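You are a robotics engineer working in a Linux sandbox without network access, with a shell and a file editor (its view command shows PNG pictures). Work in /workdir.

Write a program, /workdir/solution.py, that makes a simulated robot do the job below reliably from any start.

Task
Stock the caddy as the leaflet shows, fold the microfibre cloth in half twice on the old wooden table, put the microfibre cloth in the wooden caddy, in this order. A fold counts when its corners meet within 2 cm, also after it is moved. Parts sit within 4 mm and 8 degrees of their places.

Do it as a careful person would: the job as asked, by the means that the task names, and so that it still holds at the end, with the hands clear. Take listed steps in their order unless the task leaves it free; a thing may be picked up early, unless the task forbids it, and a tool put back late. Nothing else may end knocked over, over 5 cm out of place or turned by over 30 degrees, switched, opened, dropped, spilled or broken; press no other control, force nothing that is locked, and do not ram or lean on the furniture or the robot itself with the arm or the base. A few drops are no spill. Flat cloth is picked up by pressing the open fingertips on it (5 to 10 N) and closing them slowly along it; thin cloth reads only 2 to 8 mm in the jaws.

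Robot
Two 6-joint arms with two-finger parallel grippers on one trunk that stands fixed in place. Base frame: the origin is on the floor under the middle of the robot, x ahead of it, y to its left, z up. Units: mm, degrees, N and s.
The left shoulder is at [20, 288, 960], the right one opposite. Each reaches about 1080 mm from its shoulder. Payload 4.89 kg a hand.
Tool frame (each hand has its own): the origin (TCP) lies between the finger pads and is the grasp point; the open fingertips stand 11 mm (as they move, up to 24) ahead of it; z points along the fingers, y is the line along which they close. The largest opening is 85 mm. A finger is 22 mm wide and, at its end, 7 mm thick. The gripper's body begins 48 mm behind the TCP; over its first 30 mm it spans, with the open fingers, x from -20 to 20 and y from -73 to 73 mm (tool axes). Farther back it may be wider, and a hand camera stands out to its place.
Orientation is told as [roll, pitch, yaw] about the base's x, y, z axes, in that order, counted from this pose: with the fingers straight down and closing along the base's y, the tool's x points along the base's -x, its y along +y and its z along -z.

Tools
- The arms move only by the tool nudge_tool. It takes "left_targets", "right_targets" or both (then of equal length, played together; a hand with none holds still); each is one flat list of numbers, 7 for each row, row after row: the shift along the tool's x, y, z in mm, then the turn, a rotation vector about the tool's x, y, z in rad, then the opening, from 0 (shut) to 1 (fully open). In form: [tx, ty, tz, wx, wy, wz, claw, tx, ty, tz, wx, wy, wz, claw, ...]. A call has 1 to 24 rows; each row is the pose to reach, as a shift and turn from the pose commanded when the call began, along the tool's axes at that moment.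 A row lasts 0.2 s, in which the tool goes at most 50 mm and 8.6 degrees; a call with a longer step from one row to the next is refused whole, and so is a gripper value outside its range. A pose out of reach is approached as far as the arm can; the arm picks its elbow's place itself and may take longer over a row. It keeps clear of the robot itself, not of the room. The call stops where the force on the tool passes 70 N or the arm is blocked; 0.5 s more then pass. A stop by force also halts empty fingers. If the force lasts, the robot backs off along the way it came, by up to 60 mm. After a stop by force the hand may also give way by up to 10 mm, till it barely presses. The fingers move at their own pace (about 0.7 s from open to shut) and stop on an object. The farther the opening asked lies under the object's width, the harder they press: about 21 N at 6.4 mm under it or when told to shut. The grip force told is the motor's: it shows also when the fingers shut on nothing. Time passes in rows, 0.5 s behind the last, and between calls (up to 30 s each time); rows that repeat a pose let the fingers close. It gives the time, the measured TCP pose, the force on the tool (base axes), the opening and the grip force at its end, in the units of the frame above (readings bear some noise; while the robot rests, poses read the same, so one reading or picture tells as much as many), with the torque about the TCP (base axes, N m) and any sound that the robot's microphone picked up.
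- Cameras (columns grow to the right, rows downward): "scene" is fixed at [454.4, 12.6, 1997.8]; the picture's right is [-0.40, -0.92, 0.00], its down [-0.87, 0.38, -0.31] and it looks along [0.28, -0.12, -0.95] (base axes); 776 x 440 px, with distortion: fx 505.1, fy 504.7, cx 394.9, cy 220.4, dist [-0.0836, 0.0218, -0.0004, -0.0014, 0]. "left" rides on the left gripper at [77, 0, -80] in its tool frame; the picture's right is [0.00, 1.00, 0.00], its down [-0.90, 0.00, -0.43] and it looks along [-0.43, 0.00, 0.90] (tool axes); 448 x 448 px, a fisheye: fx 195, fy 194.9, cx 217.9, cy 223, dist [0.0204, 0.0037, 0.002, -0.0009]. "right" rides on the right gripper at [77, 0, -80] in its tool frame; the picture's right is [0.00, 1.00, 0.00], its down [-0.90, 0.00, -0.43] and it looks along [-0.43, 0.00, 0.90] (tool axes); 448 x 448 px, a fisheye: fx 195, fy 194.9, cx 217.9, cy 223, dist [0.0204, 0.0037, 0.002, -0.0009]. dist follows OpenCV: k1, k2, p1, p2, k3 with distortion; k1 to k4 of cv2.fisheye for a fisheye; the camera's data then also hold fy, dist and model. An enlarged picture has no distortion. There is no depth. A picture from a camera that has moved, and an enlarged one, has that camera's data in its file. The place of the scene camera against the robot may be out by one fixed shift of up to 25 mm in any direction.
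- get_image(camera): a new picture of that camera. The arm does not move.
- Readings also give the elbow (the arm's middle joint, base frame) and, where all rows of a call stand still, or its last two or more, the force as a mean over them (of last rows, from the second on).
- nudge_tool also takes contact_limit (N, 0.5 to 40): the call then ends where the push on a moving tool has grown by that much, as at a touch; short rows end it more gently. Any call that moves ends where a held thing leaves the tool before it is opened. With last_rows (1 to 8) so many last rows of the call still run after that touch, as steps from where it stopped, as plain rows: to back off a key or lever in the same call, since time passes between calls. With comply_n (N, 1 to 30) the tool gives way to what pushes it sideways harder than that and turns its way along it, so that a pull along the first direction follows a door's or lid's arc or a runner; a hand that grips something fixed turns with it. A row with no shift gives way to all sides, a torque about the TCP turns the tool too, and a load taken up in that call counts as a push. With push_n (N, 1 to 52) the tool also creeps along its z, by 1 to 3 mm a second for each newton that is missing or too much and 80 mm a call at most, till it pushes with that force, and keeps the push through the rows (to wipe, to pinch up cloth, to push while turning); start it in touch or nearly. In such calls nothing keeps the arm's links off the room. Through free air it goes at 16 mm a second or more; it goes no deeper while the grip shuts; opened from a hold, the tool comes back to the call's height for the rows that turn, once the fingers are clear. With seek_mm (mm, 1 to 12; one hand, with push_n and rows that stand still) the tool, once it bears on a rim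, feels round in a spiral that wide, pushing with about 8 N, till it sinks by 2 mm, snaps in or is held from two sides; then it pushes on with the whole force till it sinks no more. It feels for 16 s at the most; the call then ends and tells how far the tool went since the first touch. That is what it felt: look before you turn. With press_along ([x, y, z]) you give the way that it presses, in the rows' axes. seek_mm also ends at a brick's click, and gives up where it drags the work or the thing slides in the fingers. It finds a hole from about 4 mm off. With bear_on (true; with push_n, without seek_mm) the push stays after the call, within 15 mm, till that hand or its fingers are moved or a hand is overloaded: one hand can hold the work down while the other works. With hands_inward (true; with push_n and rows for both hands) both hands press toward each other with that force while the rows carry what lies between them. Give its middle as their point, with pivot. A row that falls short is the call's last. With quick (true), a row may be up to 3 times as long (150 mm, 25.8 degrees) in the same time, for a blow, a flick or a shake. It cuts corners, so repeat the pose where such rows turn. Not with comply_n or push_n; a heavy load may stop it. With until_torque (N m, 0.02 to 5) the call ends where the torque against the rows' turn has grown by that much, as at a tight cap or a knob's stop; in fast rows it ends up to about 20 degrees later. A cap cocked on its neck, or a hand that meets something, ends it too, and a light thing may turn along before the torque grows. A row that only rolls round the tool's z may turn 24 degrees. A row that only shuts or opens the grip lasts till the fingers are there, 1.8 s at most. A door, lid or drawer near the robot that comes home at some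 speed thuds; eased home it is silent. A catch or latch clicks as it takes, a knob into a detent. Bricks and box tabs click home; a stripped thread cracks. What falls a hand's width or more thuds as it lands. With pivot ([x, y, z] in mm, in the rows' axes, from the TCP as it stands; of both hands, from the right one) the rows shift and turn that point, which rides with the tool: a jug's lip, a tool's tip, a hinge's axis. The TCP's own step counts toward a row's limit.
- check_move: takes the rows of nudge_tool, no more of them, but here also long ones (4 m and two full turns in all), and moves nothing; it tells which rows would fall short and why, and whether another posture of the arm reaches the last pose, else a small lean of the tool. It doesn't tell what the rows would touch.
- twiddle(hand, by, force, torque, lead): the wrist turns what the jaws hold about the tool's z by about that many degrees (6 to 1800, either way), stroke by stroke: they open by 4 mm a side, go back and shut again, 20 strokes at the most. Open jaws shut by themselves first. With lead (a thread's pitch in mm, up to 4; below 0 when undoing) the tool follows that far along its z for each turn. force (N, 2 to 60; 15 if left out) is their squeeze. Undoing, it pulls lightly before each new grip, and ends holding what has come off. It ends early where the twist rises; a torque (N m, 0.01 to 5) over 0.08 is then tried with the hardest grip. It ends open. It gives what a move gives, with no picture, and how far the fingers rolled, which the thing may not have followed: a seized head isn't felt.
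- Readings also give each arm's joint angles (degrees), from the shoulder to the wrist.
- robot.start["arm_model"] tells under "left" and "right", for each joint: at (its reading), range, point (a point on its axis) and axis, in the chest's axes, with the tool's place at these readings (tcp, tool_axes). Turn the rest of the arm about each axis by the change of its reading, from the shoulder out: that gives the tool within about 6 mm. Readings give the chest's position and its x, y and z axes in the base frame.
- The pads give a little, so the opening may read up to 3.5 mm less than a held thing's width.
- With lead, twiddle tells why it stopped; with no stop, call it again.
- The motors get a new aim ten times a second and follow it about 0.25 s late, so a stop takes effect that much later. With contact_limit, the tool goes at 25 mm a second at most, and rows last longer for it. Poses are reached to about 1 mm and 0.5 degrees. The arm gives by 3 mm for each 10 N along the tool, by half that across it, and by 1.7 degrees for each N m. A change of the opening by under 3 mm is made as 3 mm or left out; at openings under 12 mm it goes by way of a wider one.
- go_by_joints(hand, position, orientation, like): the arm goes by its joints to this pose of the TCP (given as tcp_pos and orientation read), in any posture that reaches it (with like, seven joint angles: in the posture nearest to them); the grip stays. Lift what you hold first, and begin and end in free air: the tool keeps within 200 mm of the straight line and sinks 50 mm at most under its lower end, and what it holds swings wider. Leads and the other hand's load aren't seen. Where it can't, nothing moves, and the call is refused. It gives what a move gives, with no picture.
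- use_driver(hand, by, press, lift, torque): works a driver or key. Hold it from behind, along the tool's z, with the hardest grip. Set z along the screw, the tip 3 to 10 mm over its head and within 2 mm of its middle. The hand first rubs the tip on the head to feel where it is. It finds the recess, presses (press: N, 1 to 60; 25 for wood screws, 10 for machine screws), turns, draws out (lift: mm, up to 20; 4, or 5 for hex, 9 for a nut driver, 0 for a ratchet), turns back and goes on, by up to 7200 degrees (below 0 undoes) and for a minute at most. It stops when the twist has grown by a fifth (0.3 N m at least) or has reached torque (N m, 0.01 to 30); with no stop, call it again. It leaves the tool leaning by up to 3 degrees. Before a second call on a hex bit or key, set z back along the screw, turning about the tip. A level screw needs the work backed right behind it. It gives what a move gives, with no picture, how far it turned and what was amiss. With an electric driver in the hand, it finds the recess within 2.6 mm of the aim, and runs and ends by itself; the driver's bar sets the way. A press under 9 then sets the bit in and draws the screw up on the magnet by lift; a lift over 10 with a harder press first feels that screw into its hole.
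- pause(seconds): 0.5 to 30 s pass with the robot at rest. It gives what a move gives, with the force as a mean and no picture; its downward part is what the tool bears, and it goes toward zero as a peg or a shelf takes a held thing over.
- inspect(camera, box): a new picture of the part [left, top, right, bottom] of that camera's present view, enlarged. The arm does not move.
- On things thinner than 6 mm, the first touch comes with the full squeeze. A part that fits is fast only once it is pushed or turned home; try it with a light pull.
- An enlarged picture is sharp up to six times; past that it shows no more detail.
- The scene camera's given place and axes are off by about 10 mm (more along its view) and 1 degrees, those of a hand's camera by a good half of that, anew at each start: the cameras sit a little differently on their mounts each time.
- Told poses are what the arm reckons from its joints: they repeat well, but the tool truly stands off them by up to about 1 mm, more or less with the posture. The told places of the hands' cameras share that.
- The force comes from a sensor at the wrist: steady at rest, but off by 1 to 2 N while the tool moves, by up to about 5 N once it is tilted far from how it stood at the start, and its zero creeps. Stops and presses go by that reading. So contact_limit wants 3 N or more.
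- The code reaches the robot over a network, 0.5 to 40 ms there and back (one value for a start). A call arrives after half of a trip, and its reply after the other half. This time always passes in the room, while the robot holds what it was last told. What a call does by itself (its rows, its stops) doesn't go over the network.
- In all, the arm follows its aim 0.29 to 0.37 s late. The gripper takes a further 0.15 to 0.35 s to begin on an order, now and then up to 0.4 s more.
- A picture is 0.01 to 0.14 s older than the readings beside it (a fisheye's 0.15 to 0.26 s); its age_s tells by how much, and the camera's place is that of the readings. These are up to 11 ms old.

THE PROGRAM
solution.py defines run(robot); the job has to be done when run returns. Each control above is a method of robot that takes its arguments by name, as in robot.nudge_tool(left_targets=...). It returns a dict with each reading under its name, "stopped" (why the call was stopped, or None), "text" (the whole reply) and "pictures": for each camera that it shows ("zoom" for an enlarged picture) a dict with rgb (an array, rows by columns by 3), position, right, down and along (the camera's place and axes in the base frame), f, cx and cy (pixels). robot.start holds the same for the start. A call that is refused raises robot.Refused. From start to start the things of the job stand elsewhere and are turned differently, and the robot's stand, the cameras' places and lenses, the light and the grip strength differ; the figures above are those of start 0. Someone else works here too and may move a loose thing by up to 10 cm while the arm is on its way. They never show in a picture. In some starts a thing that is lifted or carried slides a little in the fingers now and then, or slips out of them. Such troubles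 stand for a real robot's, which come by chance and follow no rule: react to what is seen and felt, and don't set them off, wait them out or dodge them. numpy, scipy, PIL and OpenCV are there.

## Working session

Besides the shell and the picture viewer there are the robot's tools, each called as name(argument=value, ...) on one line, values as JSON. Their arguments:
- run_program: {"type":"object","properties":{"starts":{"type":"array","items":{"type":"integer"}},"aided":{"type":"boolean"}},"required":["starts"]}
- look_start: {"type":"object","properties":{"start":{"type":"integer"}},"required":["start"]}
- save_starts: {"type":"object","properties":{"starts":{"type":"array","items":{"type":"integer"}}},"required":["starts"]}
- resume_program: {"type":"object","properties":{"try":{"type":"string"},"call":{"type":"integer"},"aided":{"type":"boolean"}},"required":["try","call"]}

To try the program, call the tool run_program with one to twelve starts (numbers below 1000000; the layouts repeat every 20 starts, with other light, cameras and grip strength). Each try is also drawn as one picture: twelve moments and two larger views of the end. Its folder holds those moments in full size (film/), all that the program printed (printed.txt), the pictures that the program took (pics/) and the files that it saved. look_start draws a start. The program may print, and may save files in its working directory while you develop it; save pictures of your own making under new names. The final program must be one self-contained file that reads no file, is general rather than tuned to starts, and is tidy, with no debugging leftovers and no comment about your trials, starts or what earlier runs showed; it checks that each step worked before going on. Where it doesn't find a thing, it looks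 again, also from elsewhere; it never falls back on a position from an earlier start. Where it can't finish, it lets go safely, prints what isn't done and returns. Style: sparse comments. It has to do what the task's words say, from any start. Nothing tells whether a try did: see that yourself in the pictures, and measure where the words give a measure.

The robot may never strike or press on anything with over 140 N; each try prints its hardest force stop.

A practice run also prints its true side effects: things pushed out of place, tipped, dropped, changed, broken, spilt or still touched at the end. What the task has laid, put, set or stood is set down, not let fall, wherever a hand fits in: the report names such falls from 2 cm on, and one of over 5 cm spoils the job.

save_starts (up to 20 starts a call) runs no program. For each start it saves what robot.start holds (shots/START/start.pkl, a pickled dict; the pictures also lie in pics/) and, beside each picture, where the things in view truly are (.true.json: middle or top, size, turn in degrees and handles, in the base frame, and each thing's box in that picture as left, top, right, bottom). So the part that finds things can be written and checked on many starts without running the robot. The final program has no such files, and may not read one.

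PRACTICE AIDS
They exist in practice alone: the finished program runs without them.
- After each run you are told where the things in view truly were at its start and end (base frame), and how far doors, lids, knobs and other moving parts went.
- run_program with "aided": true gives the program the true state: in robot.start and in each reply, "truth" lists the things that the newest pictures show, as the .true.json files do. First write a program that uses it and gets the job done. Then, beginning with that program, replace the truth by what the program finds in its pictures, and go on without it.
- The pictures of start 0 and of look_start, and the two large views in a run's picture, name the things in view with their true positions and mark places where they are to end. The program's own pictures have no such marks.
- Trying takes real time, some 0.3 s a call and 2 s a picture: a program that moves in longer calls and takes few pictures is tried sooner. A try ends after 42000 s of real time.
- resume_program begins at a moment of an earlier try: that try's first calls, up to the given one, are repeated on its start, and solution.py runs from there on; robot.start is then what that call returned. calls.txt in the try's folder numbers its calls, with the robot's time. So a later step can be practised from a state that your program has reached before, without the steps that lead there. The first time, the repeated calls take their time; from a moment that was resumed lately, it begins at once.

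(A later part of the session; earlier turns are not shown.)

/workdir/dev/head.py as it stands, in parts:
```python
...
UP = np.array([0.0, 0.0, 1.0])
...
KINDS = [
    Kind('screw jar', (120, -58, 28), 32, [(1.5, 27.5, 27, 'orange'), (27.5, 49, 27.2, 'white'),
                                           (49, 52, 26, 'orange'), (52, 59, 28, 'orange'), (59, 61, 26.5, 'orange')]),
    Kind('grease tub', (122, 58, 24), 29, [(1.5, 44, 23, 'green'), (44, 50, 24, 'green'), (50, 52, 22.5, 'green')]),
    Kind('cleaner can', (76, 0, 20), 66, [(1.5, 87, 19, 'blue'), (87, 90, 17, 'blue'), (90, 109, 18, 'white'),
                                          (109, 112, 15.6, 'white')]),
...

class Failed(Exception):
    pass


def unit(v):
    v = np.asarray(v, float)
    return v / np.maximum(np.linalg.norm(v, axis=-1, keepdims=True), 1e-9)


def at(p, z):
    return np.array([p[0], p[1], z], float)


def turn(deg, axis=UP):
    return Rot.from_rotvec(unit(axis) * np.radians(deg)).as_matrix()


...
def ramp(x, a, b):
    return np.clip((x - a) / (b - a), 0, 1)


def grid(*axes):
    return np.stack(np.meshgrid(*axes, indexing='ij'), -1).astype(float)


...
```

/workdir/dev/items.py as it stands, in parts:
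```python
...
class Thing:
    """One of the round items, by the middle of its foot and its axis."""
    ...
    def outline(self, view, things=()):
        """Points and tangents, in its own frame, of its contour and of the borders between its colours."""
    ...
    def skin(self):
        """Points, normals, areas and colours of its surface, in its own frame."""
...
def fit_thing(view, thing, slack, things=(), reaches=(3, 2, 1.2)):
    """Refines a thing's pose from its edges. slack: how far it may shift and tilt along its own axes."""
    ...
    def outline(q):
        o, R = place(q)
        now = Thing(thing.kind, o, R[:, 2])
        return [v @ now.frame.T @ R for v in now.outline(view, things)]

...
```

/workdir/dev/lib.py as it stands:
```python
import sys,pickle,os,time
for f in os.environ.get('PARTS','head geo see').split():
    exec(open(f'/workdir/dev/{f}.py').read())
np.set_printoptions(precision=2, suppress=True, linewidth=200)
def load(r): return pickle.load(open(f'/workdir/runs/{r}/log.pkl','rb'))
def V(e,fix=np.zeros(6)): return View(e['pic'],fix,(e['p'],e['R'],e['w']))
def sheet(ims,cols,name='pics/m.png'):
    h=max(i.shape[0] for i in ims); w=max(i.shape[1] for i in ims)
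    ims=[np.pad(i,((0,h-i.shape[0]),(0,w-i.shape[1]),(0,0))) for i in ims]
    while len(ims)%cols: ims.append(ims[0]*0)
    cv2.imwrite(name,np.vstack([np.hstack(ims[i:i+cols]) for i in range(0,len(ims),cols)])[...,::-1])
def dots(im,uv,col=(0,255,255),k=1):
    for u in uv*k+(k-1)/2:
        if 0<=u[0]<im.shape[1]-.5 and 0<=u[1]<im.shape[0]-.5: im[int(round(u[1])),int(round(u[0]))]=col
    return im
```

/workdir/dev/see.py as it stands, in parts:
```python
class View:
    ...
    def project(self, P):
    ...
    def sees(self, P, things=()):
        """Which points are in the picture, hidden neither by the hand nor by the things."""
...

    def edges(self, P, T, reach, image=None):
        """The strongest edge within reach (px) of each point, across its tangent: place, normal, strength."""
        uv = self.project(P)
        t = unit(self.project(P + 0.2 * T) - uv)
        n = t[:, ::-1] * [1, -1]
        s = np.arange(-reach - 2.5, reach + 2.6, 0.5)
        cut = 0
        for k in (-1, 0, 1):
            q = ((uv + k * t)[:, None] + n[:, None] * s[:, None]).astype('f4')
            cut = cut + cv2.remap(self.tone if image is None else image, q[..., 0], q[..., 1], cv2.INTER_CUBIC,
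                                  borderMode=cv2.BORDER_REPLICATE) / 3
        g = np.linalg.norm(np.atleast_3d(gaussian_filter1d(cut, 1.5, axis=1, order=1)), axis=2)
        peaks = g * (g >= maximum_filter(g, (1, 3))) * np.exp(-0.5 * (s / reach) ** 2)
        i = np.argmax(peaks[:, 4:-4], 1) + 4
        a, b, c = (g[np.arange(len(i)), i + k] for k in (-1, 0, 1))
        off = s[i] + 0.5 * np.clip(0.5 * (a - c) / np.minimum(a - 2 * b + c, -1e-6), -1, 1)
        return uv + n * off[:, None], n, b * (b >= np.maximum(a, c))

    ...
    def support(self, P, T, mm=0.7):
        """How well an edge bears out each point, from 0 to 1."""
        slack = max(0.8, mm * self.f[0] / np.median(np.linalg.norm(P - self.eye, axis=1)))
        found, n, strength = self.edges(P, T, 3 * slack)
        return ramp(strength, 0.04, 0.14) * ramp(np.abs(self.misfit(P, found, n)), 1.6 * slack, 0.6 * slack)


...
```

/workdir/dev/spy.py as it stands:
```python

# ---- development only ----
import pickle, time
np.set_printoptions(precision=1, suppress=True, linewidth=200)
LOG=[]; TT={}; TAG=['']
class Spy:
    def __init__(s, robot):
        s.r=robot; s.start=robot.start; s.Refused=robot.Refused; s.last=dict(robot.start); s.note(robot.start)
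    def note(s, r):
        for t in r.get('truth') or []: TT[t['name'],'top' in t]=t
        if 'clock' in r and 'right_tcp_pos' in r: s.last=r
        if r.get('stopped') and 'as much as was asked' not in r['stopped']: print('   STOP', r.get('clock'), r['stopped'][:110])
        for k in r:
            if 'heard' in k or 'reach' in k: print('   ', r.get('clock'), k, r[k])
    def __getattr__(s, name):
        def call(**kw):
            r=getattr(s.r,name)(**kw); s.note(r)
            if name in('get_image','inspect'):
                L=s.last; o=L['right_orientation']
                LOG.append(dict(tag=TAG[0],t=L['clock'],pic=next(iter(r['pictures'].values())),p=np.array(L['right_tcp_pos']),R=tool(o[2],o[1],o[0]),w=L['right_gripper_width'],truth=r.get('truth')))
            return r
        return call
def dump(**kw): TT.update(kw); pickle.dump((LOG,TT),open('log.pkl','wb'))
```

run_program(starts=[4,5,6,7,8,9,14,19], aided=true)

```text
start 4: the program ran to its end; ended at 54 s after 29 calls; force stops 0; side effects: none; picture: runs/016_start4/film.png
truly, at the start (base frame, mm): wooden caddy middle [690.0, -135.0, 765.0], turned -87.0 degrees; orange screw jar middle [495.0, -327.0, 780.0], turned 145.0 degrees; green grease tub middle [587.0, -296.0, 776.0], turned -70.0 degrees; blue cleaner can middle [974.0, -211.0, 806.0], turned -67.0 degrees; yellow oil bottle middle [783.0, -374.0, 801.0], turned -39.0 degrees; small black torch middle [867.0, -293.0, 809.0], turned 1.0 degrees; red round brush middle [705.0, -288.0, 803.0], turned -92.0 degrees; microfibre cloth middle [668.0, 205.0, 753.0], its own corners [[465.0, 327.0, 754.0], [546.0, 14.0, 753.0], [860.0, 87.0, 754.0], [779.0, 401.0, 753.0]], 100% lying open; old wooden table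 top [840.0, 200.0, 750.0], turned -90.0 degrees; wooden caddy top [636.0, -138.0, 756.0], turned -87.0 degrees
truly, at the end (base frame, mm): wooden caddy middle [690.0, -135.0, 765.0], turned -87.0 degrees; orange screw jar middle [495.0, -327.0, 780.0], turned 145.0 degrees; green grease tub middle [587.0, -296.0, 776.0], turned -70.0 degrees; blue cleaner can middle [974.0, -211.0, 806.0], turned -67.0 degrees; yellow oil bottle middle [783.0, -374.0, 801.0], turned -39.0 degrees; small black torch middle [867.0, -293.0, 809.0], turned 1.0 degrees; red round brush middle [705.0, -288.0, 803.0], turned -92.0 degrees; microfibre cloth middle [668.0, 205.0, 753.0], its own corners [[465.0, 327.0, 754.0], [546.0, 14.0, 753.0], [860.0, 87.0, 754.0], [779.0, 401.0, 753.0]], 100% lying open; old wooden table top [840.0, 200.0, 750.0], turned -90.0 degrees; wooden caddy top [636.0, -138.0, 756.0], turned -87.0 degrees; vice jaw middle [440.0, 680.0, 820.0], slid to 0.0 (shut 0.0, open 80.0); vice screw bar middle [365.0, 680.0, 796.0], turned to 0.0 degrees (shut 0.0, open 200.0); leaflet middle [1027.0, 82.0, 883.0], turned -96.0 degrees; tumbler middle [750.0, 550.0, 796.0], turned -90.0 degrees
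truly, parts that move: vice jaw slides from 0 (shut) to 80 (open) mm: 0 at the start, 0 to 0 on the way, 0 at the end; vice screw bar turns from 0 (shut) to 200 (open) degrees: 0 at the start, 0 to 0 on the way, 0 at the end
[ 697.  -132.1    3.1  772.4] 0.8291313023517087
[-2.7  0.1 -7.7  3.7  0.1  0.4] [ 689.3 -134.8    3.   779.4] 0.8333333333333334 [np.float64(0.83), np.float64(0.94), np.float64(0.89), np.float64(0.98), np.float64(0.93), np.float64(0.98)] {'name': 'wooden caddy', 'centre': [690.0, -135.0, 765.0], 'size': [206.0, 320.0, 30.0], 'yaw': -87.0, 'tilt': 0, 'foot_top_z': [750.0, 780.0]}

start 5: the program ran to its end; ended at 51 s after 29 calls; force stops 0; side effects: none; picture: runs/016_start5/film.png
truly, at the start (base frame, mm): wooden caddy middle [678.0, -143.0, 765.0], turned -90.0 degrees; orange screw jar middle [522.0, -328.0, 780.0], turned 2.0 degrees; green grease tub middle [644.0, -310.0, 776.0], turned -93.0 degrees; blue cleaner can middle [912.0, -334.0, 806.0], turned 153.0 degrees; yellow oil bottle middle [834.0, -379.0, 801.0], turned -28.0 degrees; small black torch middle [756.0, -325.0, 809.0], turned -168.0 degrees; red round brush middle [729.0, -376.0, 803.0], turned -82.0 degrees; microfibre cloth middle [680.0, 223.0, 753.0], its own corners [[509.0, 386.0, 754.0], [518.0, 63.0, 753.0], [841.0, 66.0, 754.0], [832.0, 389.0, 753.0]], 100% lying open; old wooden table top [840.0, 200.0, 750.0], turned -90.0 degrees; wooden caddy top [624.0, -143.0, 756.0], turned -90.0 degrees; leaflet middle [1016.0, 86.0, 883.0], turned -79.0 degrees
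truly, at the end (base frame, mm): wooden caddy middle [678.0, -143.0, 765.0], turned -90.0 degrees; orange screw jar middle [522.0, -328.0, 780.0], turned 2.0 degrees; green grease tub middle [644.0, -310.0, 776.0], turned -93.0 degrees; blue cleaner can middle [912.0, -334.0, 806.0], turned 153.0 degrees; yellow oil bottle middle [834.0, -379.0, 801.0], turned -28.0 degrees; small black torch middle [756.0, -325.0, 809.0], turned -168.0 degrees; red round brush middle [729.0, -376.0, 803.0], turned -82.0 degrees; microfibre cloth middle [680.0, 223.0, 753.0], its own corners [[509.0, 386.0, 754.0], [518.0, 63.0, 753.0], [841.0, 66.0, 754.0], [832.0, 389.0, 753.0]], 100% lying open; old wooden table top [840.0, 200.0, 750.0], turned -90.0 degrees; wooden caddy top [624.0, -143.0, 756.0], turned -90.0 degrees; vice jaw middle [440.0, 680.0, 820.0], slid to 0.0 (shut 0.0, open 80.0); vice screw bar middle [365.0, 680.0, 796.0], turned to 0.0 degrees (shut 0.0, open 200.0); leaflet middle [1016.0, 86.0, 883.0], turned -79.0 degrees; tumbler middle [750.0, 550.0, 796.0], turned -90.0 degrees
truly, parts that move: vice jaw slides from 0 (shut) to 80 (open) mm: 0 at the start, 0 to 0 on the way, 0 at the end; vice screw bar turns from 0 (shut) to 200 (open) degrees: 0 at the start, 0 to 0 on the way, 0 at the end
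[ 677.5 -135.4   -0.4  788.7] 0.8121889783270638
[-2.8  0.8  9.4  1.8 -1.5 -3.6] [ 679.2 -141.8    0.1  779.2] 0.8401360544217688 [np.float64(0.81), np.float64(0.83), np.float64(0.83), np.float64(0.89), np.float64(0.83), np.float64(0.93)] {'name': 'wooden caddy', 'centre': [678.0, -143.0, 765.0], 'size': [206.0, 320.0, 30.0], 'yaw': -90.0, 'tilt': 0, 'foot_top_z': [750.0, 780.0]}

start 6: the program ran to its end; ended at 50 s after 29 calls; force stops 0; side effects: none; picture: runs/016_start6/film.png
truly, at the start (base frame, mm): wooden caddy middle [722.0, -184.0, 765.0], turned -87.0 degrees; orange screw jar middle [534.0, -348.0, 780.0], turned 60.0 degrees; green grease tub middle [743.0, -342.0, 776.0], turned -72.0 degrees; blue cleaner can middle [561.0, -428.0, 806.0], turned -101.0 degrees; yellow oil bottle middle [938.0, -328.0, 801.0], turned 58.0 degrees; small black torch middle [796.0, -415.0, 809.0], turned -5.0 degrees; red round brush middle [677.0, -394.0, 803.0], turned -95.0 degrees; microfibre cloth middle [721.0, 116.0, 753.0], its own corners [[570.0, 298.0, 754.0], [543.0, -24.0, 753.0], [863.0, -59.0, 754.0], [892.0, 264.0, 753.0]], 100% lying open; old wooden table top [890.0, 150.0, 750.0], turned -90.0 degrees; wooden caddy top [668.0, -186.0, 756.0], turned -87.0 degrees
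truly, at the end (base frame, mm): wooden caddy middle [722.0, -184.0, 765.0], turned -87.0 degrees; orange screw jar middle [534.0, -348.0, 780.0], turned 60.0 degrees; green grease tub middle [743.0, -342.0, 776.0], turned -72.0 degrees; blue cleaner can middle [561.0, -428.0, 806.0], turned -101.0 degrees; yellow oil bottle middle [938.0, -328.0, 801.0], turned 58.0 degrees; small black torch middle [796.0, -415.0, 809.0], turned -5.0 degrees; red round brush middle [677.0, -394.0, 803.0], turned -95.0 degrees; microfibre cloth middle [721.0, 116.0, 753.0], its own corners [[570.0, 298.0, 754.0], [543.0, -24.0, 753.0], [863.0, -59.0, 754.0], [892.0, 264.0, 753.0]], 100% lying open; old wooden table top [890.0, 150.0, 750.0], turned -90.0 degrees; wooden caddy top [668.0, -186.0, 756.0], turned -87.0 degrees; vice jaw middle [490.0, 630.0, 820.0], slid to 0.0 (shut 0.0, open 80.0); vice screw bar middle [415.0, 630.0, 796.0], turned to 0.0 degrees (shut 0.0, open 200.0); leaflet middle [1054.0, -37.0, 883.0], turned -92.0 degrees
truly, parts that move: vice jaw slides from 0 (shut) to 80 (open) mm: 0 at the start, 0 to 0 on the way, 0 at the end; vice screw bar turns from 0 (shut) to 200 (open) degrees: 0 at the start, 0 to 0 on the way, 0 at the end
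[ 723.6 -195.     2.9  778.4] 0.8588387708458713
[ 3.6 -2.4 -2.  -0.5  4.   3.6] [ 721.9 -184.9    2.7  780.2] 0.8418367346938775 [np.float64(0.86), np.float64(0.97), np.float64(0.94), np.float64(0.96), np.float64(0.81), np.float64(0.97)] {'name': 'wooden caddy', 'centre': [722.0, -184.0, 765.0], 'size': [206.0, 320.0, 30.0], 'yaw': -87.0, 'tilt': 0, 'foot_top_z': [750.0, 780.0]}

start 7: the program ran to its end; ended at 47 s after 29 calls; force stops 0; side effects: none; picture: runs/016_start7/film.png
truly, at the start (base frame, mm): wooden caddy middle [748.0, -131.0, 765.0], turned -89.0 degrees; orange screw jar middle [688.0, -296.0, 780.0], turned 10.0 degrees; green grease tub middle [828.0, -351.0, 776.0], turned 2.0 degrees; blue cleaner can middle [762.0, -304.0, 806.0], turned -98.0 degrees; yellow oil bottle middle [910.0, -368.0, 801.0], turned -10.0 degrees; small black torch middle [855.0, -276.0, 809.0], turned -133.0 degrees; red round brush middle [769.0, -367.0, 803.0], turned -93.0 degrees; microfibre cloth middle [753.0, 187.0, 753.0], its own corners [[569.0, 336.0, 754.0], [604.0, 15.0, 753.0], [926.0, 43.0, 754.0], [891.0, 365.0, 753.0]], 100% lying open; old wooden table top [940.0, 200.0, 750.0], turned -90.0 degrees; wooden caddy top [694.0, -132.0, 756.0], turned -89.0 degrees
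truly, at the end (base frame, mm): wooden caddy middle [748.0, -131.0, 765.0], turned -89.0 degrees; orange screw jar middle [688.0, -296.0, 780.0], turned 10.0 degrees; green grease tub middle [828.0, -351.0, 776.0], turned 2.0 degrees; blue cleaner can middle [762.0, -304.0, 806.0], turned -98.0 degrees; yellow oil bottle middle [910.0, -368.0, 801.0], turned -10.0 degrees; small black torch middle [855.0, -276.0, 809.0], turned -133.0 degrees; red round brush middle [769.0, -367.0, 803.0], turned -93.0 degrees; microfibre cloth middle [753.0, 187.0, 753.0], its own corners [[569.0, 336.0, 754.0], [604.0, 15.0, 753.0], [926.0, 43.0, 754.0], [891.0, 365.0, 753.0]], 100% lying open; old wooden table top [940.0, 200.0, 750.0], turned -90.0 degrees; wooden caddy top [694.0, -132.0, 756.0], turned -89.0 degrees; vice jaw middle [540.0, 680.0, 820.0], slid to 0.0 (shut 0.0, open 80.0); vice screw bar middle [465.0, 680.0, 796.0], turned to 0.0 degrees (shut 0.0, open 200.0)
truly, parts that move: vice jaw slides from 0 (shut) to 80 (open) mm: 0 at the start, 0 to 0 on the way, 0 at the end; vice screw bar turns from 0 (shut) to 200 (open) degrees: 0 at the start, 0 to 0 on the way, 0 at the end
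[ 747.9 -140.8    1.9  780.7] 0.8751286732246153
[6.3 3.3 1.6 4.7 1.4 3.4] [ 746.6 -131.8    1.4  780.2] 0.8503401360544217 [np.float64(0.88), np.float64(0.88), np.float64(0.9), np.float64(0.93), np.float64(0.83), np.float64(0.93)] {'name': 'wooden caddy', 'centre': [748.0, -131.0, 765.0], 'size': [206.0, 320.0, 30.0], 'yaw': -89.0, 'tilt': 0, 'foot_top_z': [750.0, 780.0]}

start 8: the program ran to its end; ended at 48 s after 29 calls; force stops 0; side effects: none; picture: runs/016_start8/film.png
truly, at the start (base frame, mm): wooden caddy middle [687.0, -43.0, 765.0], turned -90.0 degrees; orange screw jar middle [584.0, -208.0, 780.0], turned 5.0 degrees; green grease tub middle [775.0, -261.0, 776.0], turned -66.0 degrees; blue cleaner can middle [899.0, -132.0, 806.0], turned -12.0 degrees; yellow oil bottle middle [995.0, -226.0, 801.0], turned -85.0 degrees; small black torch middle [900.0, -206.0, 809.0], turned -12.0 degrees; red round brush middle [700.0, -234.0, 803.0], turned -113.0 degrees; microfibre cloth middle [721.0, 296.0, 753.0], its own corners [[572.0, 480.0, 754.0], [540.0, 158.0, 753.0], [860.0, 119.0, 754.0], [893.0, 441.0, 753.0]], 100% lying open; old wooden table top [890.0, 300.0, 750.0], turned -90.0 degrees; wooden caddy top [633.0, -42.0, 756.0], turned -90.0 degrees
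truly, at the end (base frame, mm): wooden caddy middle [687.0, -43.0, 765.0], turned -90.0 degrees; orange screw jar middle [584.0, -208.0, 780.0], turned 5.0 degrees; green grease tub middle [775.0, -261.0, 776.0], turned -66.0 degrees; blue cleaner can middle [899.0, -132.0, 806.0], turned -12.0 degrees; yellow oil bottle middle [995.0, -226.0, 801.0], turned -85.0 degrees; small black torch middle [900.0, -206.0, 809.0], turned -12.0 degrees; red round brush middle [700.0, -234.0, 803.0], turned -113.0 degrees; microfibre cloth middle [721.0, 296.0, 753.0], its own corners [[572.0, 480.0, 754.0], [540.0, 158.0, 753.0], [860.0, 119.0, 754.0], [893.0, 441.0, 753.0]], 100% lying open; old wooden table top [890.0, 300.0, 750.0], turned -90.0 degrees; wooden caddy top [633.0, -42.0, 756.0], turned -90.0 degrees; vice jaw middle [490.0, 780.0, 820.0], slid to 0.0 (shut 0.0, open 80.0); vice screw bar middle [415.0, 780.0, 796.0], turned to 0.0 degrees (shut 0.0, open 200.0)
truly, parts that move: vice jaw slides from 0 (shut) to 80 (open) mm: 0 at the start, 0 to 0 on the way, 0 at the end; vice screw bar turns from 0 (shut) to 200 (open) degrees: 0 at the start, 0 to 0 on the way, 0 at the end
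[687.6 -48.9   0.4 787.3] 0.8366019710393933
[ 3.1 -3.2  8.7  3.   1.1  3.1] [686.1 -43.5  -0.2 780.2] 0.8452380952380952 [np.float64(0.84), np.float64(0.96), np.float64(0.93), np.float64(0.98), np.float64(0.89), np.float64(0.98)] {'name': 'wooden caddy', 'centre': [687.0, -43.0, 765.0], 'size': [206.0, 320.0, 30.0], 'yaw': -90.0, 'tilt': 0, 'foot_top_z': [750.0, 780.0]}

start 9: the program ran to its end; ended at 51 s after 29 calls; force stops 0; side effects: none; picture: runs/016_start9/film.png
truly, at the start (base frame, mm): wooden caddy middle [632.0, -157.0, 765.0], turned -90.0 degrees; orange screw jar middle [569.0, -312.0, 780.0], turned -98.0 degrees; green grease tub middle [712.0, -386.0, 776.0], turned 70.0 degrees; blue cleaner can middle [868.0, -179.0, 806.0], turned 130.0 degrees; yellow oil bottle middle [847.0, -265.0, 801.0], turned -93.0 degrees; small black torch middle [488.0, -312.0, 809.0], turned 94.0 degrees; red round brush middle [657.0, -316.0, 803.0], turned -118.0 degrees; microfibre cloth middle [659.0, 183.0, 753.0], its own corners [[518.0, 373.0, 754.0], [473.0, 52.0, 753.0], [792.0, 1.0, 754.0], [837.0, 322.0, 753.0]], 100% lying open; old wooden table top [840.0, 200.0, 750.0], turned -90.0 degrees; wooden caddy top [578.0, -157.0, 756.0], turned -90.0 degrees
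truly, at the end (base frame, mm): wooden caddy middle [632.0, -157.0, 765.0], turned -90.0 degrees; orange screw jar middle [569.0, -312.0, 780.0], turned -98.0 degrees; green grease tub middle [712.0, -386.0, 776.0], turned 70.0 degrees; blue cleaner can middle [868.0, -179.0, 806.0], turned 130.0 degrees; yellow oil bottle middle [847.0, -265.0, 801.0], turned -93.0 degrees; small black torch middle [488.0, -312.0, 809.0], turned 94.0 degrees; red round brush middle [657.0, -316.0, 803.0], turned -118.0 degrees; microfibre cloth middle [659.0, 183.0, 753.0], its own corners [[518.0, 373.0, 754.0], [473.0, 52.0, 753.0], [792.0, 1.0, 754.0], [837.0, 322.0, 753.0]], 100% lying open; old wooden table top [840.0, 200.0, 750.0], turned -90.0 degrees; wooden caddy top [578.0, -157.0, 756.0], turned -90.0 degrees; vice jaw middle [440.0, 680.0, 820.0], slid to 0.0 (shut 0.0, open 80.0); vice screw bar middle [365.0, 680.0, 796.0], turned to 0.0 degrees (shut 0.0, open 200.0); leaflet middle [1036.0, 39.0, 883.0], turned -96.0 degrees; tumbler middle [750.0, 550.0, 796.0], turned -90.0 degrees
truly, parts that move: vice jaw slides from 0 (shut) to 80 (open) mm: 0 at the start, 0 to 0 on the way, 0 at the end; vice screw bar turns from 0 (shut) to 200 (open) degrees: 0 at the start, 0 to 0 on the way, 0 at the end
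[ 634.1 -158.9   -0.3  778.5] 0.8608483718286053
[2.1 0.9 0.4 2.9 0.1 0. ] [ 631.5 -157.    -0.3  779.7] 0.8741496598639455 [np.float64(0.86), np.float64(0.93), np.float64(0.9), np.float64(0.98), np.float64(0.91), np.float64(0.99)] {'name': 'wooden caddy', 'centre': [632.0, -157.0, 765.0], 'size': [206.0, 320.0, 30.0], 'yaw': -90.0, 'tilt': 0, 'foot_top_z': [750.0, 780.0]}

start 14: the program ran to its end; ended at 53 s after 29 calls; force stops 0; side effects: none; picture: runs/016_start14/film.png
truly, at the start (base frame, mm): wooden caddy middle [731.0, -183.0, 765.0], turned -88.0 degrees; orange screw jar middle [677.0, -357.0, 780.0], turned 96.0 degrees; green grease tub middle [589.0, -339.0, 776.0], turned -100.0 degrees; blue cleaner can middle [585.0, -440.0, 806.0], turned -61.0 degrees; yellow oil bottle middle [835.0, -401.0, 801.0], turned -178.0 degrees; small black torch middle [1026.0, -309.0, 809.0], turned 103.0 degrees; red round brush middle [744.0, -370.0, 803.0], turned -79.0 degrees; microfibre cloth middle [796.0, 116.0, 753.0], its own corners [[600.0, 249.0, 754.0], [663.0, -68.0, 753.0], [981.0, -12.0, 754.0], [918.0, 305.0, 753.0]], 100% lying open; old wooden table top [940.0, 150.0, 750.0], turned -90.0 degrees; wooden caddy top [677.0, -185.0, 756.0], turned -88.0 degrees
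truly, at the end (base frame, mm): wooden caddy middle [731.0, -183.0, 765.0], turned -88.0 degrees; orange screw jar middle [677.0, -357.0, 780.0], turned 96.0 degrees; green grease tub middle [589.0, -339.0, 776.0], turned -100.0 degrees; blue cleaner can middle [585.0, -440.0, 806.0], turned -61.0 degrees; yellow oil bottle middle [835.0, -401.0, 801.0], turned -178.0 degrees; small black torch middle [1026.0, -309.0, 809.0], turned 103.0 degrees; red round brush middle [744.0, -370.0, 803.0], turned -79.0 degrees; microfibre cloth middle [796.0, 116.0, 753.0], its own corners [[600.0, 249.0, 754.0], [663.0, -68.0, 753.0], [981.0, -12.0, 754.0], [918.0, 305.0, 753.0]], 100% lying open; old wooden table top [940.0, 150.0, 750.0], turned -90.0 degrees; wooden caddy top [677.0, -185.0, 756.0], turned -88.0 degrees; vice jaw middle [540.0, 630.0, 820.0], slid to 0.0 (shut 0.0, open 80.0); vice screw bar middle [465.0, 630.0, 796.0], turned to 0.0 degrees (shut 0.0, open 200.0); leaflet middle [1132.0, 9.0, 883.0], turned -106.0 degrees
truly, parts that move: vice jaw slides from 0 (shut) to 80 (open) mm: 0 at the start, 0 to 0 on the way, 0 at the end; vice screw bar turns from 0 (shut) to 200 (open) degrees: 0 at the start, 0 to 0 on the way, 0 at the end
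[ 732.6 -180.1    3.   772.1] 0.8470284480753768
[ 2.1  0.4 -8.2 -2.  -3.9  1.7] [ 732.8 -182.1    2.5  778.5] 0.8651877133105802 [np.float64(0.85), np.float64(0.78), np.float64(0.81), np.float64(0.92), np.float64(0.84), np.float64(0.88)] {'name': 'wooden caddy', 'centre': [731.0, -183.0, 765.0], 'size': [206.0, 320.0, 30.0], 'yaw': -88.0, 'tilt': 0, 'foot_top_z': [750.0, 780.0]}

start 19: the program ran to its end; ended at 48 s after 29 calls; force stops 0; side effects: none; picture: runs/016_start19/film.png
truly, at the start (base frame, mm): wooden caddy middle [762.0, -96.0, 765.0], turned -91.0 degrees; orange screw jar middle [629.0, -278.0, 780.0], turned -50.0 degrees; green grease tub middle [830.0, -306.0, 776.0], turned -79.0 degrees; blue cleaner can middle [987.0, -277.0, 806.0], turned 95.0 degrees; yellow oil bottle middle [896.0, -319.0, 801.0], turned -89.0 degrees; small black torch middle [913.0, -247.0, 809.0], turned -14.0 degrees; red round brush middle [756.0, -321.0, 803.0], turned -90.0 degrees; microfibre cloth middle [772.0, 272.0, 753.0], its own corners [[642.0, 469.0, 754.0], [579.0, 152.0, 753.0], [895.0, 83.0, 754.0], [958.0, 400.0, 753.0]], 100% lying open; old wooden table top [940.0, 250.0, 750.0], turned -90.0 degrees; wooden caddy top [707.0, -95.0, 756.0], turned -91.0 degrees
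truly, at the end (base frame, mm): wooden caddy middle [762.0, -96.0, 765.0], turned -91.0 degrees; orange screw jar middle [629.0, -278.0, 780.0], turned -50.0 degrees; green grease tub middle [830.0, -306.0, 776.0], turned -79.0 degrees; blue cleaner can middle [987.0, -277.0, 806.0], turned 95.0 degrees; yellow oil bottle middle [896.0, -319.0, 801.0], turned -89.0 degrees; small black torch middle [913.0, -247.0, 809.0], turned -14.0 degrees; red round brush middle [756.0, -321.0, 803.0], turned -90.0 degrees; microfibre cloth middle [772.0, 272.0, 753.0], its own corners [[642.0, 469.0, 754.0], [579.0, 152.0, 753.0], [895.0, 83.0, 754.0], [958.0, 400.0, 753.0]], 100% lying open; old wooden table top [940.0, 250.0, 750.0], turned -90.0 degrees; wooden caddy top [707.0, -95.0, 756.0], turned -91.0 degrees; vice jaw middle [540.0, 730.0, 820.0], slid to 0.0 (shut 0.0, open 80.0); vice screw bar middle [465.0, 730.0, 796.0], turned to 0.0 degrees (shut 0.0, open 200.0)
truly, parts that move: vice jaw slides from 0 (shut) to 80 (open) mm: 0 at the start, 0 to 0 on the way, 0 at the end; vice screw bar turns from 0 (shut) to 200 (open) degrees: 0 at the start, 0 to 0 on the way, 0 at the end
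[751.9 -95.3  -1.6 785.9] 0.8618086284568491
[ 1.7  3.8  7.1 -2.1 -1.  -2.8] [760.5 -95.4  -1.3 780.3] 0.8532423208191127 [np.float64(0.86), np.float64(0.89), np.float64(0.87), np.float64(0.98), np.float64(0.91), np.float64(0.93)] {'name': 'wooden caddy', 'centre': [762.0, -96.0, 765.0], 'size': [206.0, 320.0, 30.0], 'yaw': -91.0, 'tilt': 0, 'foot_top_z': [750.0, 780.0]}
```

```bash
cd /workdir
cat >> dev/lib.py <<'EOF'
kind=lambda n:([k for k in KINDS if k.name.split()[-1] in n]+[None])[0]
def logs(): 
    F=pickle.load(open('/workdir/dev/fix.pkl','rb'))
    for s in range(4):
        L,T=load(f'014_start{s}'); yield s,[e for e in L if e['pic'].get('model')=='fisheye'],T,F[s]
    for s in (4,5,6,7,8,9,14,19):
        L,T=load(f'016_start{s}'); yield s,L,T,T['fix']
def truths(T): return {kind(n).name:Thing(kind(n),at(t['centre'],t['foot_top_z'][0])) for k,t in T.items() if isinstance(k,tuple) for n in [k[0]] if kind(n) and 'oil can' not in n and 'green oil' not in n and t['size'][2]<125 and 'vice' not in n}
EOF
cp /tmp/fix.pkl dev/fix.pkl; cat > /tmp/a.py <<'EOF'
import os; os.environ['PARTS']='head geo see items'
exec(open('dev/lib.py').read())
import collections
ST=collections.defaultdict(list); ims=[]
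for s,L,T,fix in logs():
    th=truths(T); assert len(th)==6
    ims.append(cv2.resize(L[0]['pic']['rgb'][20:340,20:428],None,fx=.9,fy=.9))
    c=T['wooden caddy',False]; o,R=at(c['centre'],780),turn(c['yaw']+90)
    for e in L:
        v=V(e,fix); hsv=cv2.cvtColor(v.rgb.astype('f4')/255,cv2.COLOR_RGB2HSV); ref=np.median(hsv[60:260,100:350,2])
        def add(k,W,ok):
            u=v.project(W[ok]).round().astype(int); x=hsv[u[:,1],u[:,0]].copy(); x[:,0]=(x[:,0]+60)%360-60; ST[k].append(np.c_[x,x[:,2]/ref,x[:,0]*0+s])
        for n,t in th.items():
            if np.linalg.norm(t.foot-v.eye)>480: continue
            P,N,A,C=t.skin(); W=t.foot+P@t.frame.T; ok=((unit(v.eye-W)*(N@t.frame.T)).sum(1)>.35)&v.sees(W,[x for x in th.values() if x is not t])
            for col in set(C): add(n+' '+col,W,ok&(np.array(C)==col))
        W=o+np.array([[x,y,0] for x in(52,100,150) for y in(-95,-25,25,95)])@R.T; add('caddy',W,v.sees(W,th.values()))
        W=o+np.array([[x,y,-24] for x in(-120,-60,0) for y in(-60,0,60)])@R.T; add('floor',W,v.sees(W,th.values()))
        W=o+np.array([[*k.hole[:2],0] for k in KINDS])@R.T; add('hole',W,v.sees(W,th.values()))
        W=o+np.array([[x,y,-30] for x in(-100,-50,0,50,100,150) for y in(-140,-180,-220)])@R.T; add('table',W,v.sees(W,th.values()))
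        W=T['microfibre cloth',False]['centre']+grid([-100,0,100],[-100,0,100],[3]).reshape(-1,3); add('cloth',W,v.sees(W,th.values()))
for k,x in ST.items():
    x=np.vstack(x); print(f'{k:20s}',len(x),*[np.percentile(x[:,i],[3,15,50,85,97]).round(0 if i==0 else 2) for i in (0,1,3)])
sheet(ims,4)
EOF
python /tmp/a.py
```

```text
screw jar white      325 [18. 21. 32. 47. 62.] [0.13 0.17 0.3  0.58 0.76] [0.53 0.74 0.97 1.38 1.73]
screw jar orange     1334 [15. 17. 20. 23. 29.] [0.19 0.45 0.65 0.76 0.81] [0.57 0.77 1.41 1.73 2.02]
grease tub green     1708 [ 89. 113. 139. 148. 154.] [0.15 0.25 0.37 0.45 0.5 ] [0.35 0.46 0.95 1.3  1.56]
cleaner can blue     1535 [ 47. 215. 220. 225. 237.] [0.06 0.27 0.51 0.61 0.66] [0.39 0.51 0.76 1.01 1.34]
cleaner can white    1008 [  0.   7.  47. 180. 205.] [0.   0.   0.04 0.12 0.22] [0.99 1.27 1.52 1.76 2.17]
brush any            284 [13. 21. 29. 34. 41.] [0.14 0.23 0.31 0.39 0.44] [0.66 0.77 0.92 1.17 1.32]
brush grey           1507 [-10.  10.  26.  47. 100.] [0.03 0.06 0.12 0.23 0.36] [0.27 0.35 0.5  0.8  1.08]
brush red            800 [ 4.  5.  8. 11. 15.] [0.5  0.6  0.68 0.72 0.75] [0.44 0.59 0.83 1.14 1.37]
caddy                1579 [31. 32. 35. 37. 40.] [0.36 0.4  0.44 0.5  0.52] [0.83 0.99 1.2  1.49 1.81]
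floor                1201 [30. 31. 33. 36. 39.] [0.38 0.41 0.45 0.49 0.52] [0.79 0.93 1.11 1.4  1.73]
hole                 802 [24. 27. 29. 32. 37.] [0.35 0.42 0.51 0.65 0.79] [0.13 0.23 0.47 0.74 1.02]
table                1755 [22. 25. 29. 34. 46.] [0.08 0.17 0.23 0.29 0.34] [0.82 1.05 1.34 1.62 1.92]
cloth                808 [213. 216. 220. 222. 224.] [0.31 0.38 0.51 0.64 0.68] [0.53 0.63 0.82 1.01 1.28]
oil bottle yellow    1058 [37. 40. 43. 46. 48.] [0.55 0.71 0.79 0.83 0.86] [0.67 0.98 1.23 1.44 1.61]
oil bottle red       1651 [ 2.  5.  9. 21. 40.] [0.22 0.4  0.69 0.84 0.95] [0.82 0.95 1.16 1.44 1.62]
torch white          763 [  0.   0.  60. 180. 210.] [0.   0.   0.02 0.08 0.12] [0.54 1.11 1.48 1.73 2.05]
torch black          2039 [ 7. 22. 30. 40. 60.] [0.06 0.13 0.21 0.3  0.38] [0.23 0.27 0.33 0.41 0.5 ]
```

View /workdir/pics/m.png

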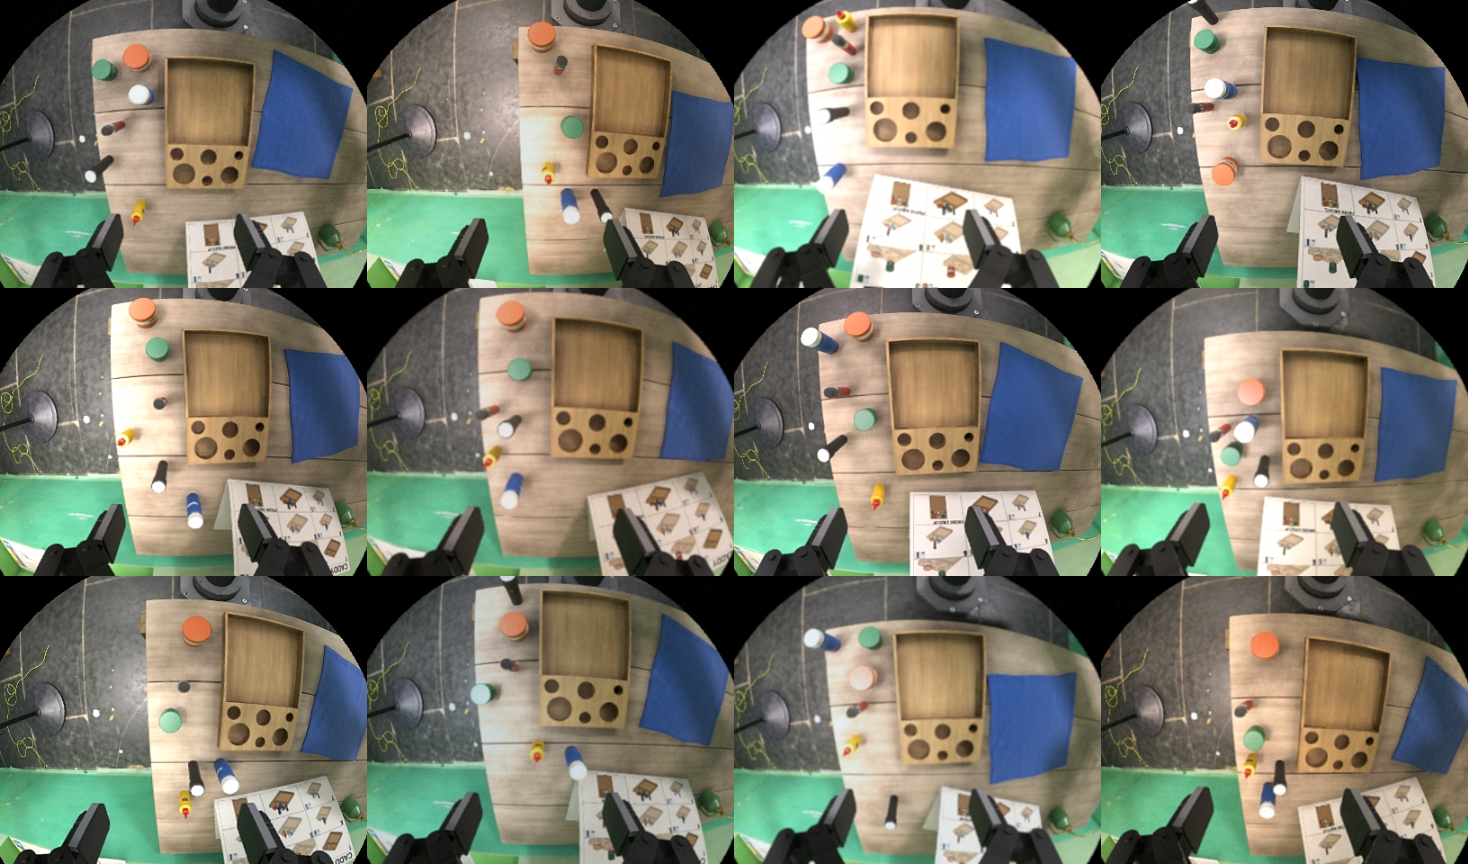

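```bash
cd /workdir && python - <<'EOF'
s=open('dev/see.py').read()
s=s.replace('''    def edges(self''','''    def tint(self, colour):
        """How well each pixel fits a colour, from 0 to 1."""
        if self.tints is None:
            h, s, v = cv2.split(cv2.cvtColor(cv2.GaussianBlur(self.rgb.astype('f4') / 255, (0, 0), 0.6),
                                             cv2.COLOR_RGB2HSV))
            h, v = (h + 60) % 360 - 60, v / np.percentile(v, 85)
            self.tints = {name: ramp(h, a, b) * ramp(h, d, c) * ramp(s, *strong) * ramp(v, 0.06, 0.14)
                          for name, (a, b, c, d, strong) in HUES.items()}
            self.tints.update(white=ramp(s, 0.36, 0.16) * ramp(v, 0.25, 0.55), any=np.ones_like(v),
                              black=ramp(v, 0.5, 0.33) * ramp(s, 0.55, 0.38), paper=ramp(s, 0.2, 0.1) * ramp(v, 0.4, 0.65),
                              grey=ramp(v, 0.85, 0.55) * ramp(s, 0.4, 0.24))
        return self.tints[colour]

    def shows(self, colour, P):
        uv = np.round(self.project(P)).astype(int)
        return self.tint(colour)[np.clip(uv[..., 1], 0, len(self.rgb) - 1), np.clip(uv[..., 0], 0, self.rgb.shape[1] - 1)]

    def edges(self''')
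open('dev/see.py','w').write(s)
s=open('dev/head.py').read()
s=s.replace('''

class Failed''','''# Hue rises from the first figure to the second and falls from the third to the fourth; then saturation's rise.
HUES = {'red': (-20, -8, 12, 17, (0.3, 0.5)), 'orange': (8, 13, 23, 28, (0.2, 0.45)),
        'yellow': (34, 39, 54, 64, (0.52, 0.66)), 'green': (70, 100, 165, 185, (0.08, 0.2)),
        'blue': (192, 206, 235, 255, (0.14, 0.3))}


class Failed''')
open('dev/head.py','w').write(s)
EOF
cat >> dev/items.py <<'EOF'


def colour_match(views, kind, feet, axis, things=()):
    """How well the pictures' colours fit the item at each of these feet, from 0 to 1."""
    model = Thing(kind, np.zeros(3), axis)
    P, N, area, colours = model.skin()
    level = np.round(2 * P[:, 2] / model.length).astype(int)
    P, N, colours = P @ model.frame.T, N @ model.frame.T, np.array(colours)
    spine = feet[:, None] + np.outer([0.1, 0.5, 0.9], axis) * model.length
    names = sorted(set(colours) - {'any'})
    hits, weights = np.zeros((2, len(names), len(feet)))
    around, count = np.zeros((2, len(feet)))
    for view in views:
        line = view.eye - spine[:, 1]
        size = (view.f[0] / np.linalg.norm(line, axis=1)) ** 2
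        seen, line = view.sees(spine, things), unit(line)
        weight = np.maximum(line @ N.T - 0.15, 0) * area * seen[:, level] * size[:, None]
        for i, name in enumerate(names):
            w = weight[:, colours == name]
            hits[i] += (w * view.shows(name, feet[:, None] + P[colours == name])).sum(1)
            weights[i] += w.sum(1)
        side = unit(np.cross(axis, line) + 1e-6)[:, None] * (model.radius + 7)
        out = view.shows(kind.parts[0][3], np.concatenate([spine + side, spine - side], 1))
        around += (out * np.tile(seen, 2)).mean(1)
        count += seen.mean(1)
    share = np.sqrt(weights) / np.maximum(np.sqrt(weights).sum(0), 1e-6)
    match = np.exp((share * np.log(0.02 + hits / np.maximum(weights, 1e-6))).sum(0))
    return match * (1 - 0.5 * around / np.maximum(count, 1e-6)) * ramp(count, 0.3, 0.9) * (weights.sum(0) > 25)


def edge_match(view, thing, things=()):
    P, T = thing.outline(view, things)
    return view.support(thing.foot + P @ thing.frame.T, T @ thing.frame.T).mean() if len(P) > 15 else 0.0


def best_thing(views, kind, guesses, slack, things=(), keep=4):
    """The best of guesses, a list of (feet, axis), refined in the picture that shows it best, and its rating."""
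    ranked = []
    for feet, axis in guesses:
        if len(feet):
            match = colour_match(views, kind, feet, axis, things)
            for _ in range(keep):
                i = match.argmax()
                ranked.append((match[i], Thing(kind, feet[i], axis)))
                match = match * (np.linalg.norm(feet - feet[i], axis=1) > 12)
    ranked.sort(key=lambda r: -r[0])
    best = None, 0.0
    for match, thing in ranked[:keep]:
        if match < max(0.2, 0.6 * best[1]):
            break
        view = max(views, key=lambda v: len(thing.outline(v, things)[0]) * v.f[0] / np.linalg.norm(v.eye - thing.middle))
        thing = fit_thing(view, thing, slack, things, (4, 3, 2, 1.2))
        rating = colour_match(views, kind, thing.foot[None], thing.axis, things)[0] * edge_match(view, thing, things)
        if rating > best[1]:
            best = thing, rating
    return best
EOF
cat > /tmp/a.py <<'EOF'
import os; os.environ['PARTS']='head geo see items'
exec(open('dev/lib.py').read())
G=grid(np.arange(430,1150,5.),np.arange(-520,60,5.),[750]).reshape(-1,3); SL=np.array([9,9,.1,.1,.1])
for s,L,T,fix in logs():
    th=truths(T); views=[V(e,fix) for e in L if e['tag'] in('survey','calib')]; t0=time.time(); o=''
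    for k in KINDS:
        f,q=best_thing(views,k,[(G,UP)],SL); t=th[k.name]
        _,q2=best_thing(views,k,[(G[np.linalg.norm(G-t.foot,axis=1)>45],UP)],SL)
        e=[e for e in L if e['tag'].split()[0] in('hover','item') and kind(e['tag']) is k][0]; v=V(e,fix)
        g=G[np.linalg.norm(G-t.foot,axis=1)<160]
        f3,q3=best_thing([v],k,[(g,UP)],SL); _,q4=best_thing([v],k,[(g[np.linalg.norm(g-t.foot,axis=1)>45],UP)],SL)
        er=lambda f:99 if f is None else np.linalg.norm(f.foot-t.foot)
        o+=f'| {er(f):.0f} {q:.2f} {q2:.2f} h {er(f3):.0f} {q3:.2f} {q4:.2f}'.replace('0.','.')
    print(s,o,round(time.time()-t0))
EOF
python /tmp/a.py
```

```text
0 | 1 .44 .13 h 0 .52 .07| 1 .92 .32 h 1 .92 .19| 1 .84 .14 h 1 .81 .21| 2 .75 .08 h 1 .70 .00| 1 .67 .24 h 87 .34 .34| 1 .70 .15 h 1 .85 .27 28
1 | 39 .13 .10 h 2 .37 .08| 1 .79 .16 h 1 .91 .14| 2 .78 .15 h 1 .72 .15| 2 .69 .00 h 1 .68 .00| 2 .88 .21 h 1 .96 .12| 2 .54 .11 h 1 .78 .43 25
2 | 0 .30 .17 h 1 .28 .06| 1 .84 .14 h 1 .92 .04| 2 .78 .12 h 60 .23 .23| 2 .54 .11 h 1 .74 .00| 1 .87 .18 h 85 .32 .32| 2 .48 .15 h 1 .67 .25 24
3 | 2 .59 .13 h 1 .44 .11| 3 .88 .15 h 2 .91 .21| 3 .77 .17 h 2 .78 .25| 2 .80 .00 h 1 .76 .00| 5 .76 .18 h 2 .79 .16| 3 .64 .11 h 2 .82 .21 29
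4 | 1 .41 .14 h 1 .27 .09| 2 .92 .13 h 1 .85 .12| 1 .84 .14 h 1 .75 .17| 1 .56 .00 h 1 .71 .00| 0 .79 .15 h 1 .77 .20| 1 .63 .12 h 2 .89 .00 24
5 | 120 .21 .21 h 1 .42 .09| 1 .74 .17 h 1 .87 .20| 2 .82 .08 h 2 .71 .22| 1 .56 .00 h 2 .49 .00| 1 .78 .16 h 65 .32 .32| 1 .70 .11 h 2 .79 .07 24
6 | 3 .46 .13 h 1 .51 .11| 2 .93 .12 h 2 .95 .20| 2 .89 .30 h 1 .80 .47| 1 .82 .00 h 1 .78 .00| 2 .74 .16 h 2 .72 .31| 2 .79 .10 h 1 .85 .26 25
7 | 2 .50 .08 h 2 .48 .08| 2 .80 .12 h 2 .91 .26| 3 .53 .13 h 2 .78 .19| 1 .54 .00 h 1 .66 .00| 1 .66 .19 h 1 .88 .53| 7 .25 .00 h 1 .88 .09 24
8 | 3 .56 .12 h 1 .46 .10| 1 .85 .12 h 1 .95 .21| 0 .83 .13 h 1 .81 .30| 1 .48 .05 h 1 .79 .00| 1 .89 .27 h 0 .78 .15| 2 .59 .07 h 1 .86 .05 23
9 | 2 .49 .11 h 2 .41 .12| 3 .37 .16 h 1 .96 .20| 1 .92 .12 h 1 .73 .34| 1 .62 .00 h 1 .75 .00| 2 .78 .17 h 89 .28 .28| 3 .63 .06 h 1 .70 .04 23
14 | 4 .25 .13 h 1 .57 .06| 0 .87 .13 h 1 .79 .20| 2 .72 .16 h 2 .84 .47| 3 .50 .00 h 3 .56 .00| 3 .78 .12 h 3 .92 .39| 1 .52 .12 h 1 .63 .05 22
19 | 2 .40 .09 h 14 .17 .07| 1 .75 .15 h 1 .88 .29| 1 .75 .06 h 1 .78 .18| 1 .61 .00 h 1 .71 .00| 1 .77 .30 h 1 .72 .19| 2 .60 .11 h 1 .78 .06 23
```

```bash
cd /workdir && cat > /tmp/b.py <<'EOF'
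import os; os.environ['PARTS']='head geo see items'
exec(open('dev/lib.py').read())
ims=[]
for s,L,T,fix in logs():
    for ss,n in((0,'torch'),(2,'can'),(9,'torch'),(19,'jar'),(7,'torch')):
        if s!=ss: continue
        k=kind(n); t=truths(T)[k.name]; e=[e for e in L if e['tag'].split()[0] in('hover','item') and kind(e['tag']) is k][0]; v=V(e,fix)
        t=fit_thing(v,t,np.array([9,9,.1,.1,.1])); print(s,n,colour_match([v],k,t.foot+np.array([[0,0,0],[2.5,2.5,0]]),UP),edge_match(v,t),v.sees(t.foot+np.outer([.1,.5,.9],UP)*t.length))
        P,N,A,C=t.skin(); ok=(unit(v.eye-t.middle)@(t.frame@N.T))>.15
        im=cv2.resize(v.rgb,None,fx=2,fy=2); dots(im,v.project(t.foot+P[ok]@t.frame.T),k=2); ims.append(im[150:650,270:630])
sheet(ims,5)
EOF
python /tmp/b.py
```

```text
0 torch [0.84 0.76] 0.910217572029871 [ True  True  True]
2 can [0.96 0.94] 0.7538577840731857 [ True  True  True]
7 torch [0.98 0.95] 0.8943571500957553 [ True  True  True]
9 torch [0.74 0.72] 0.8319715688848556 [ True  True  True]
19 jar [0.42 0.4 ] 0.8159018305705997 [ True  True  True]
```

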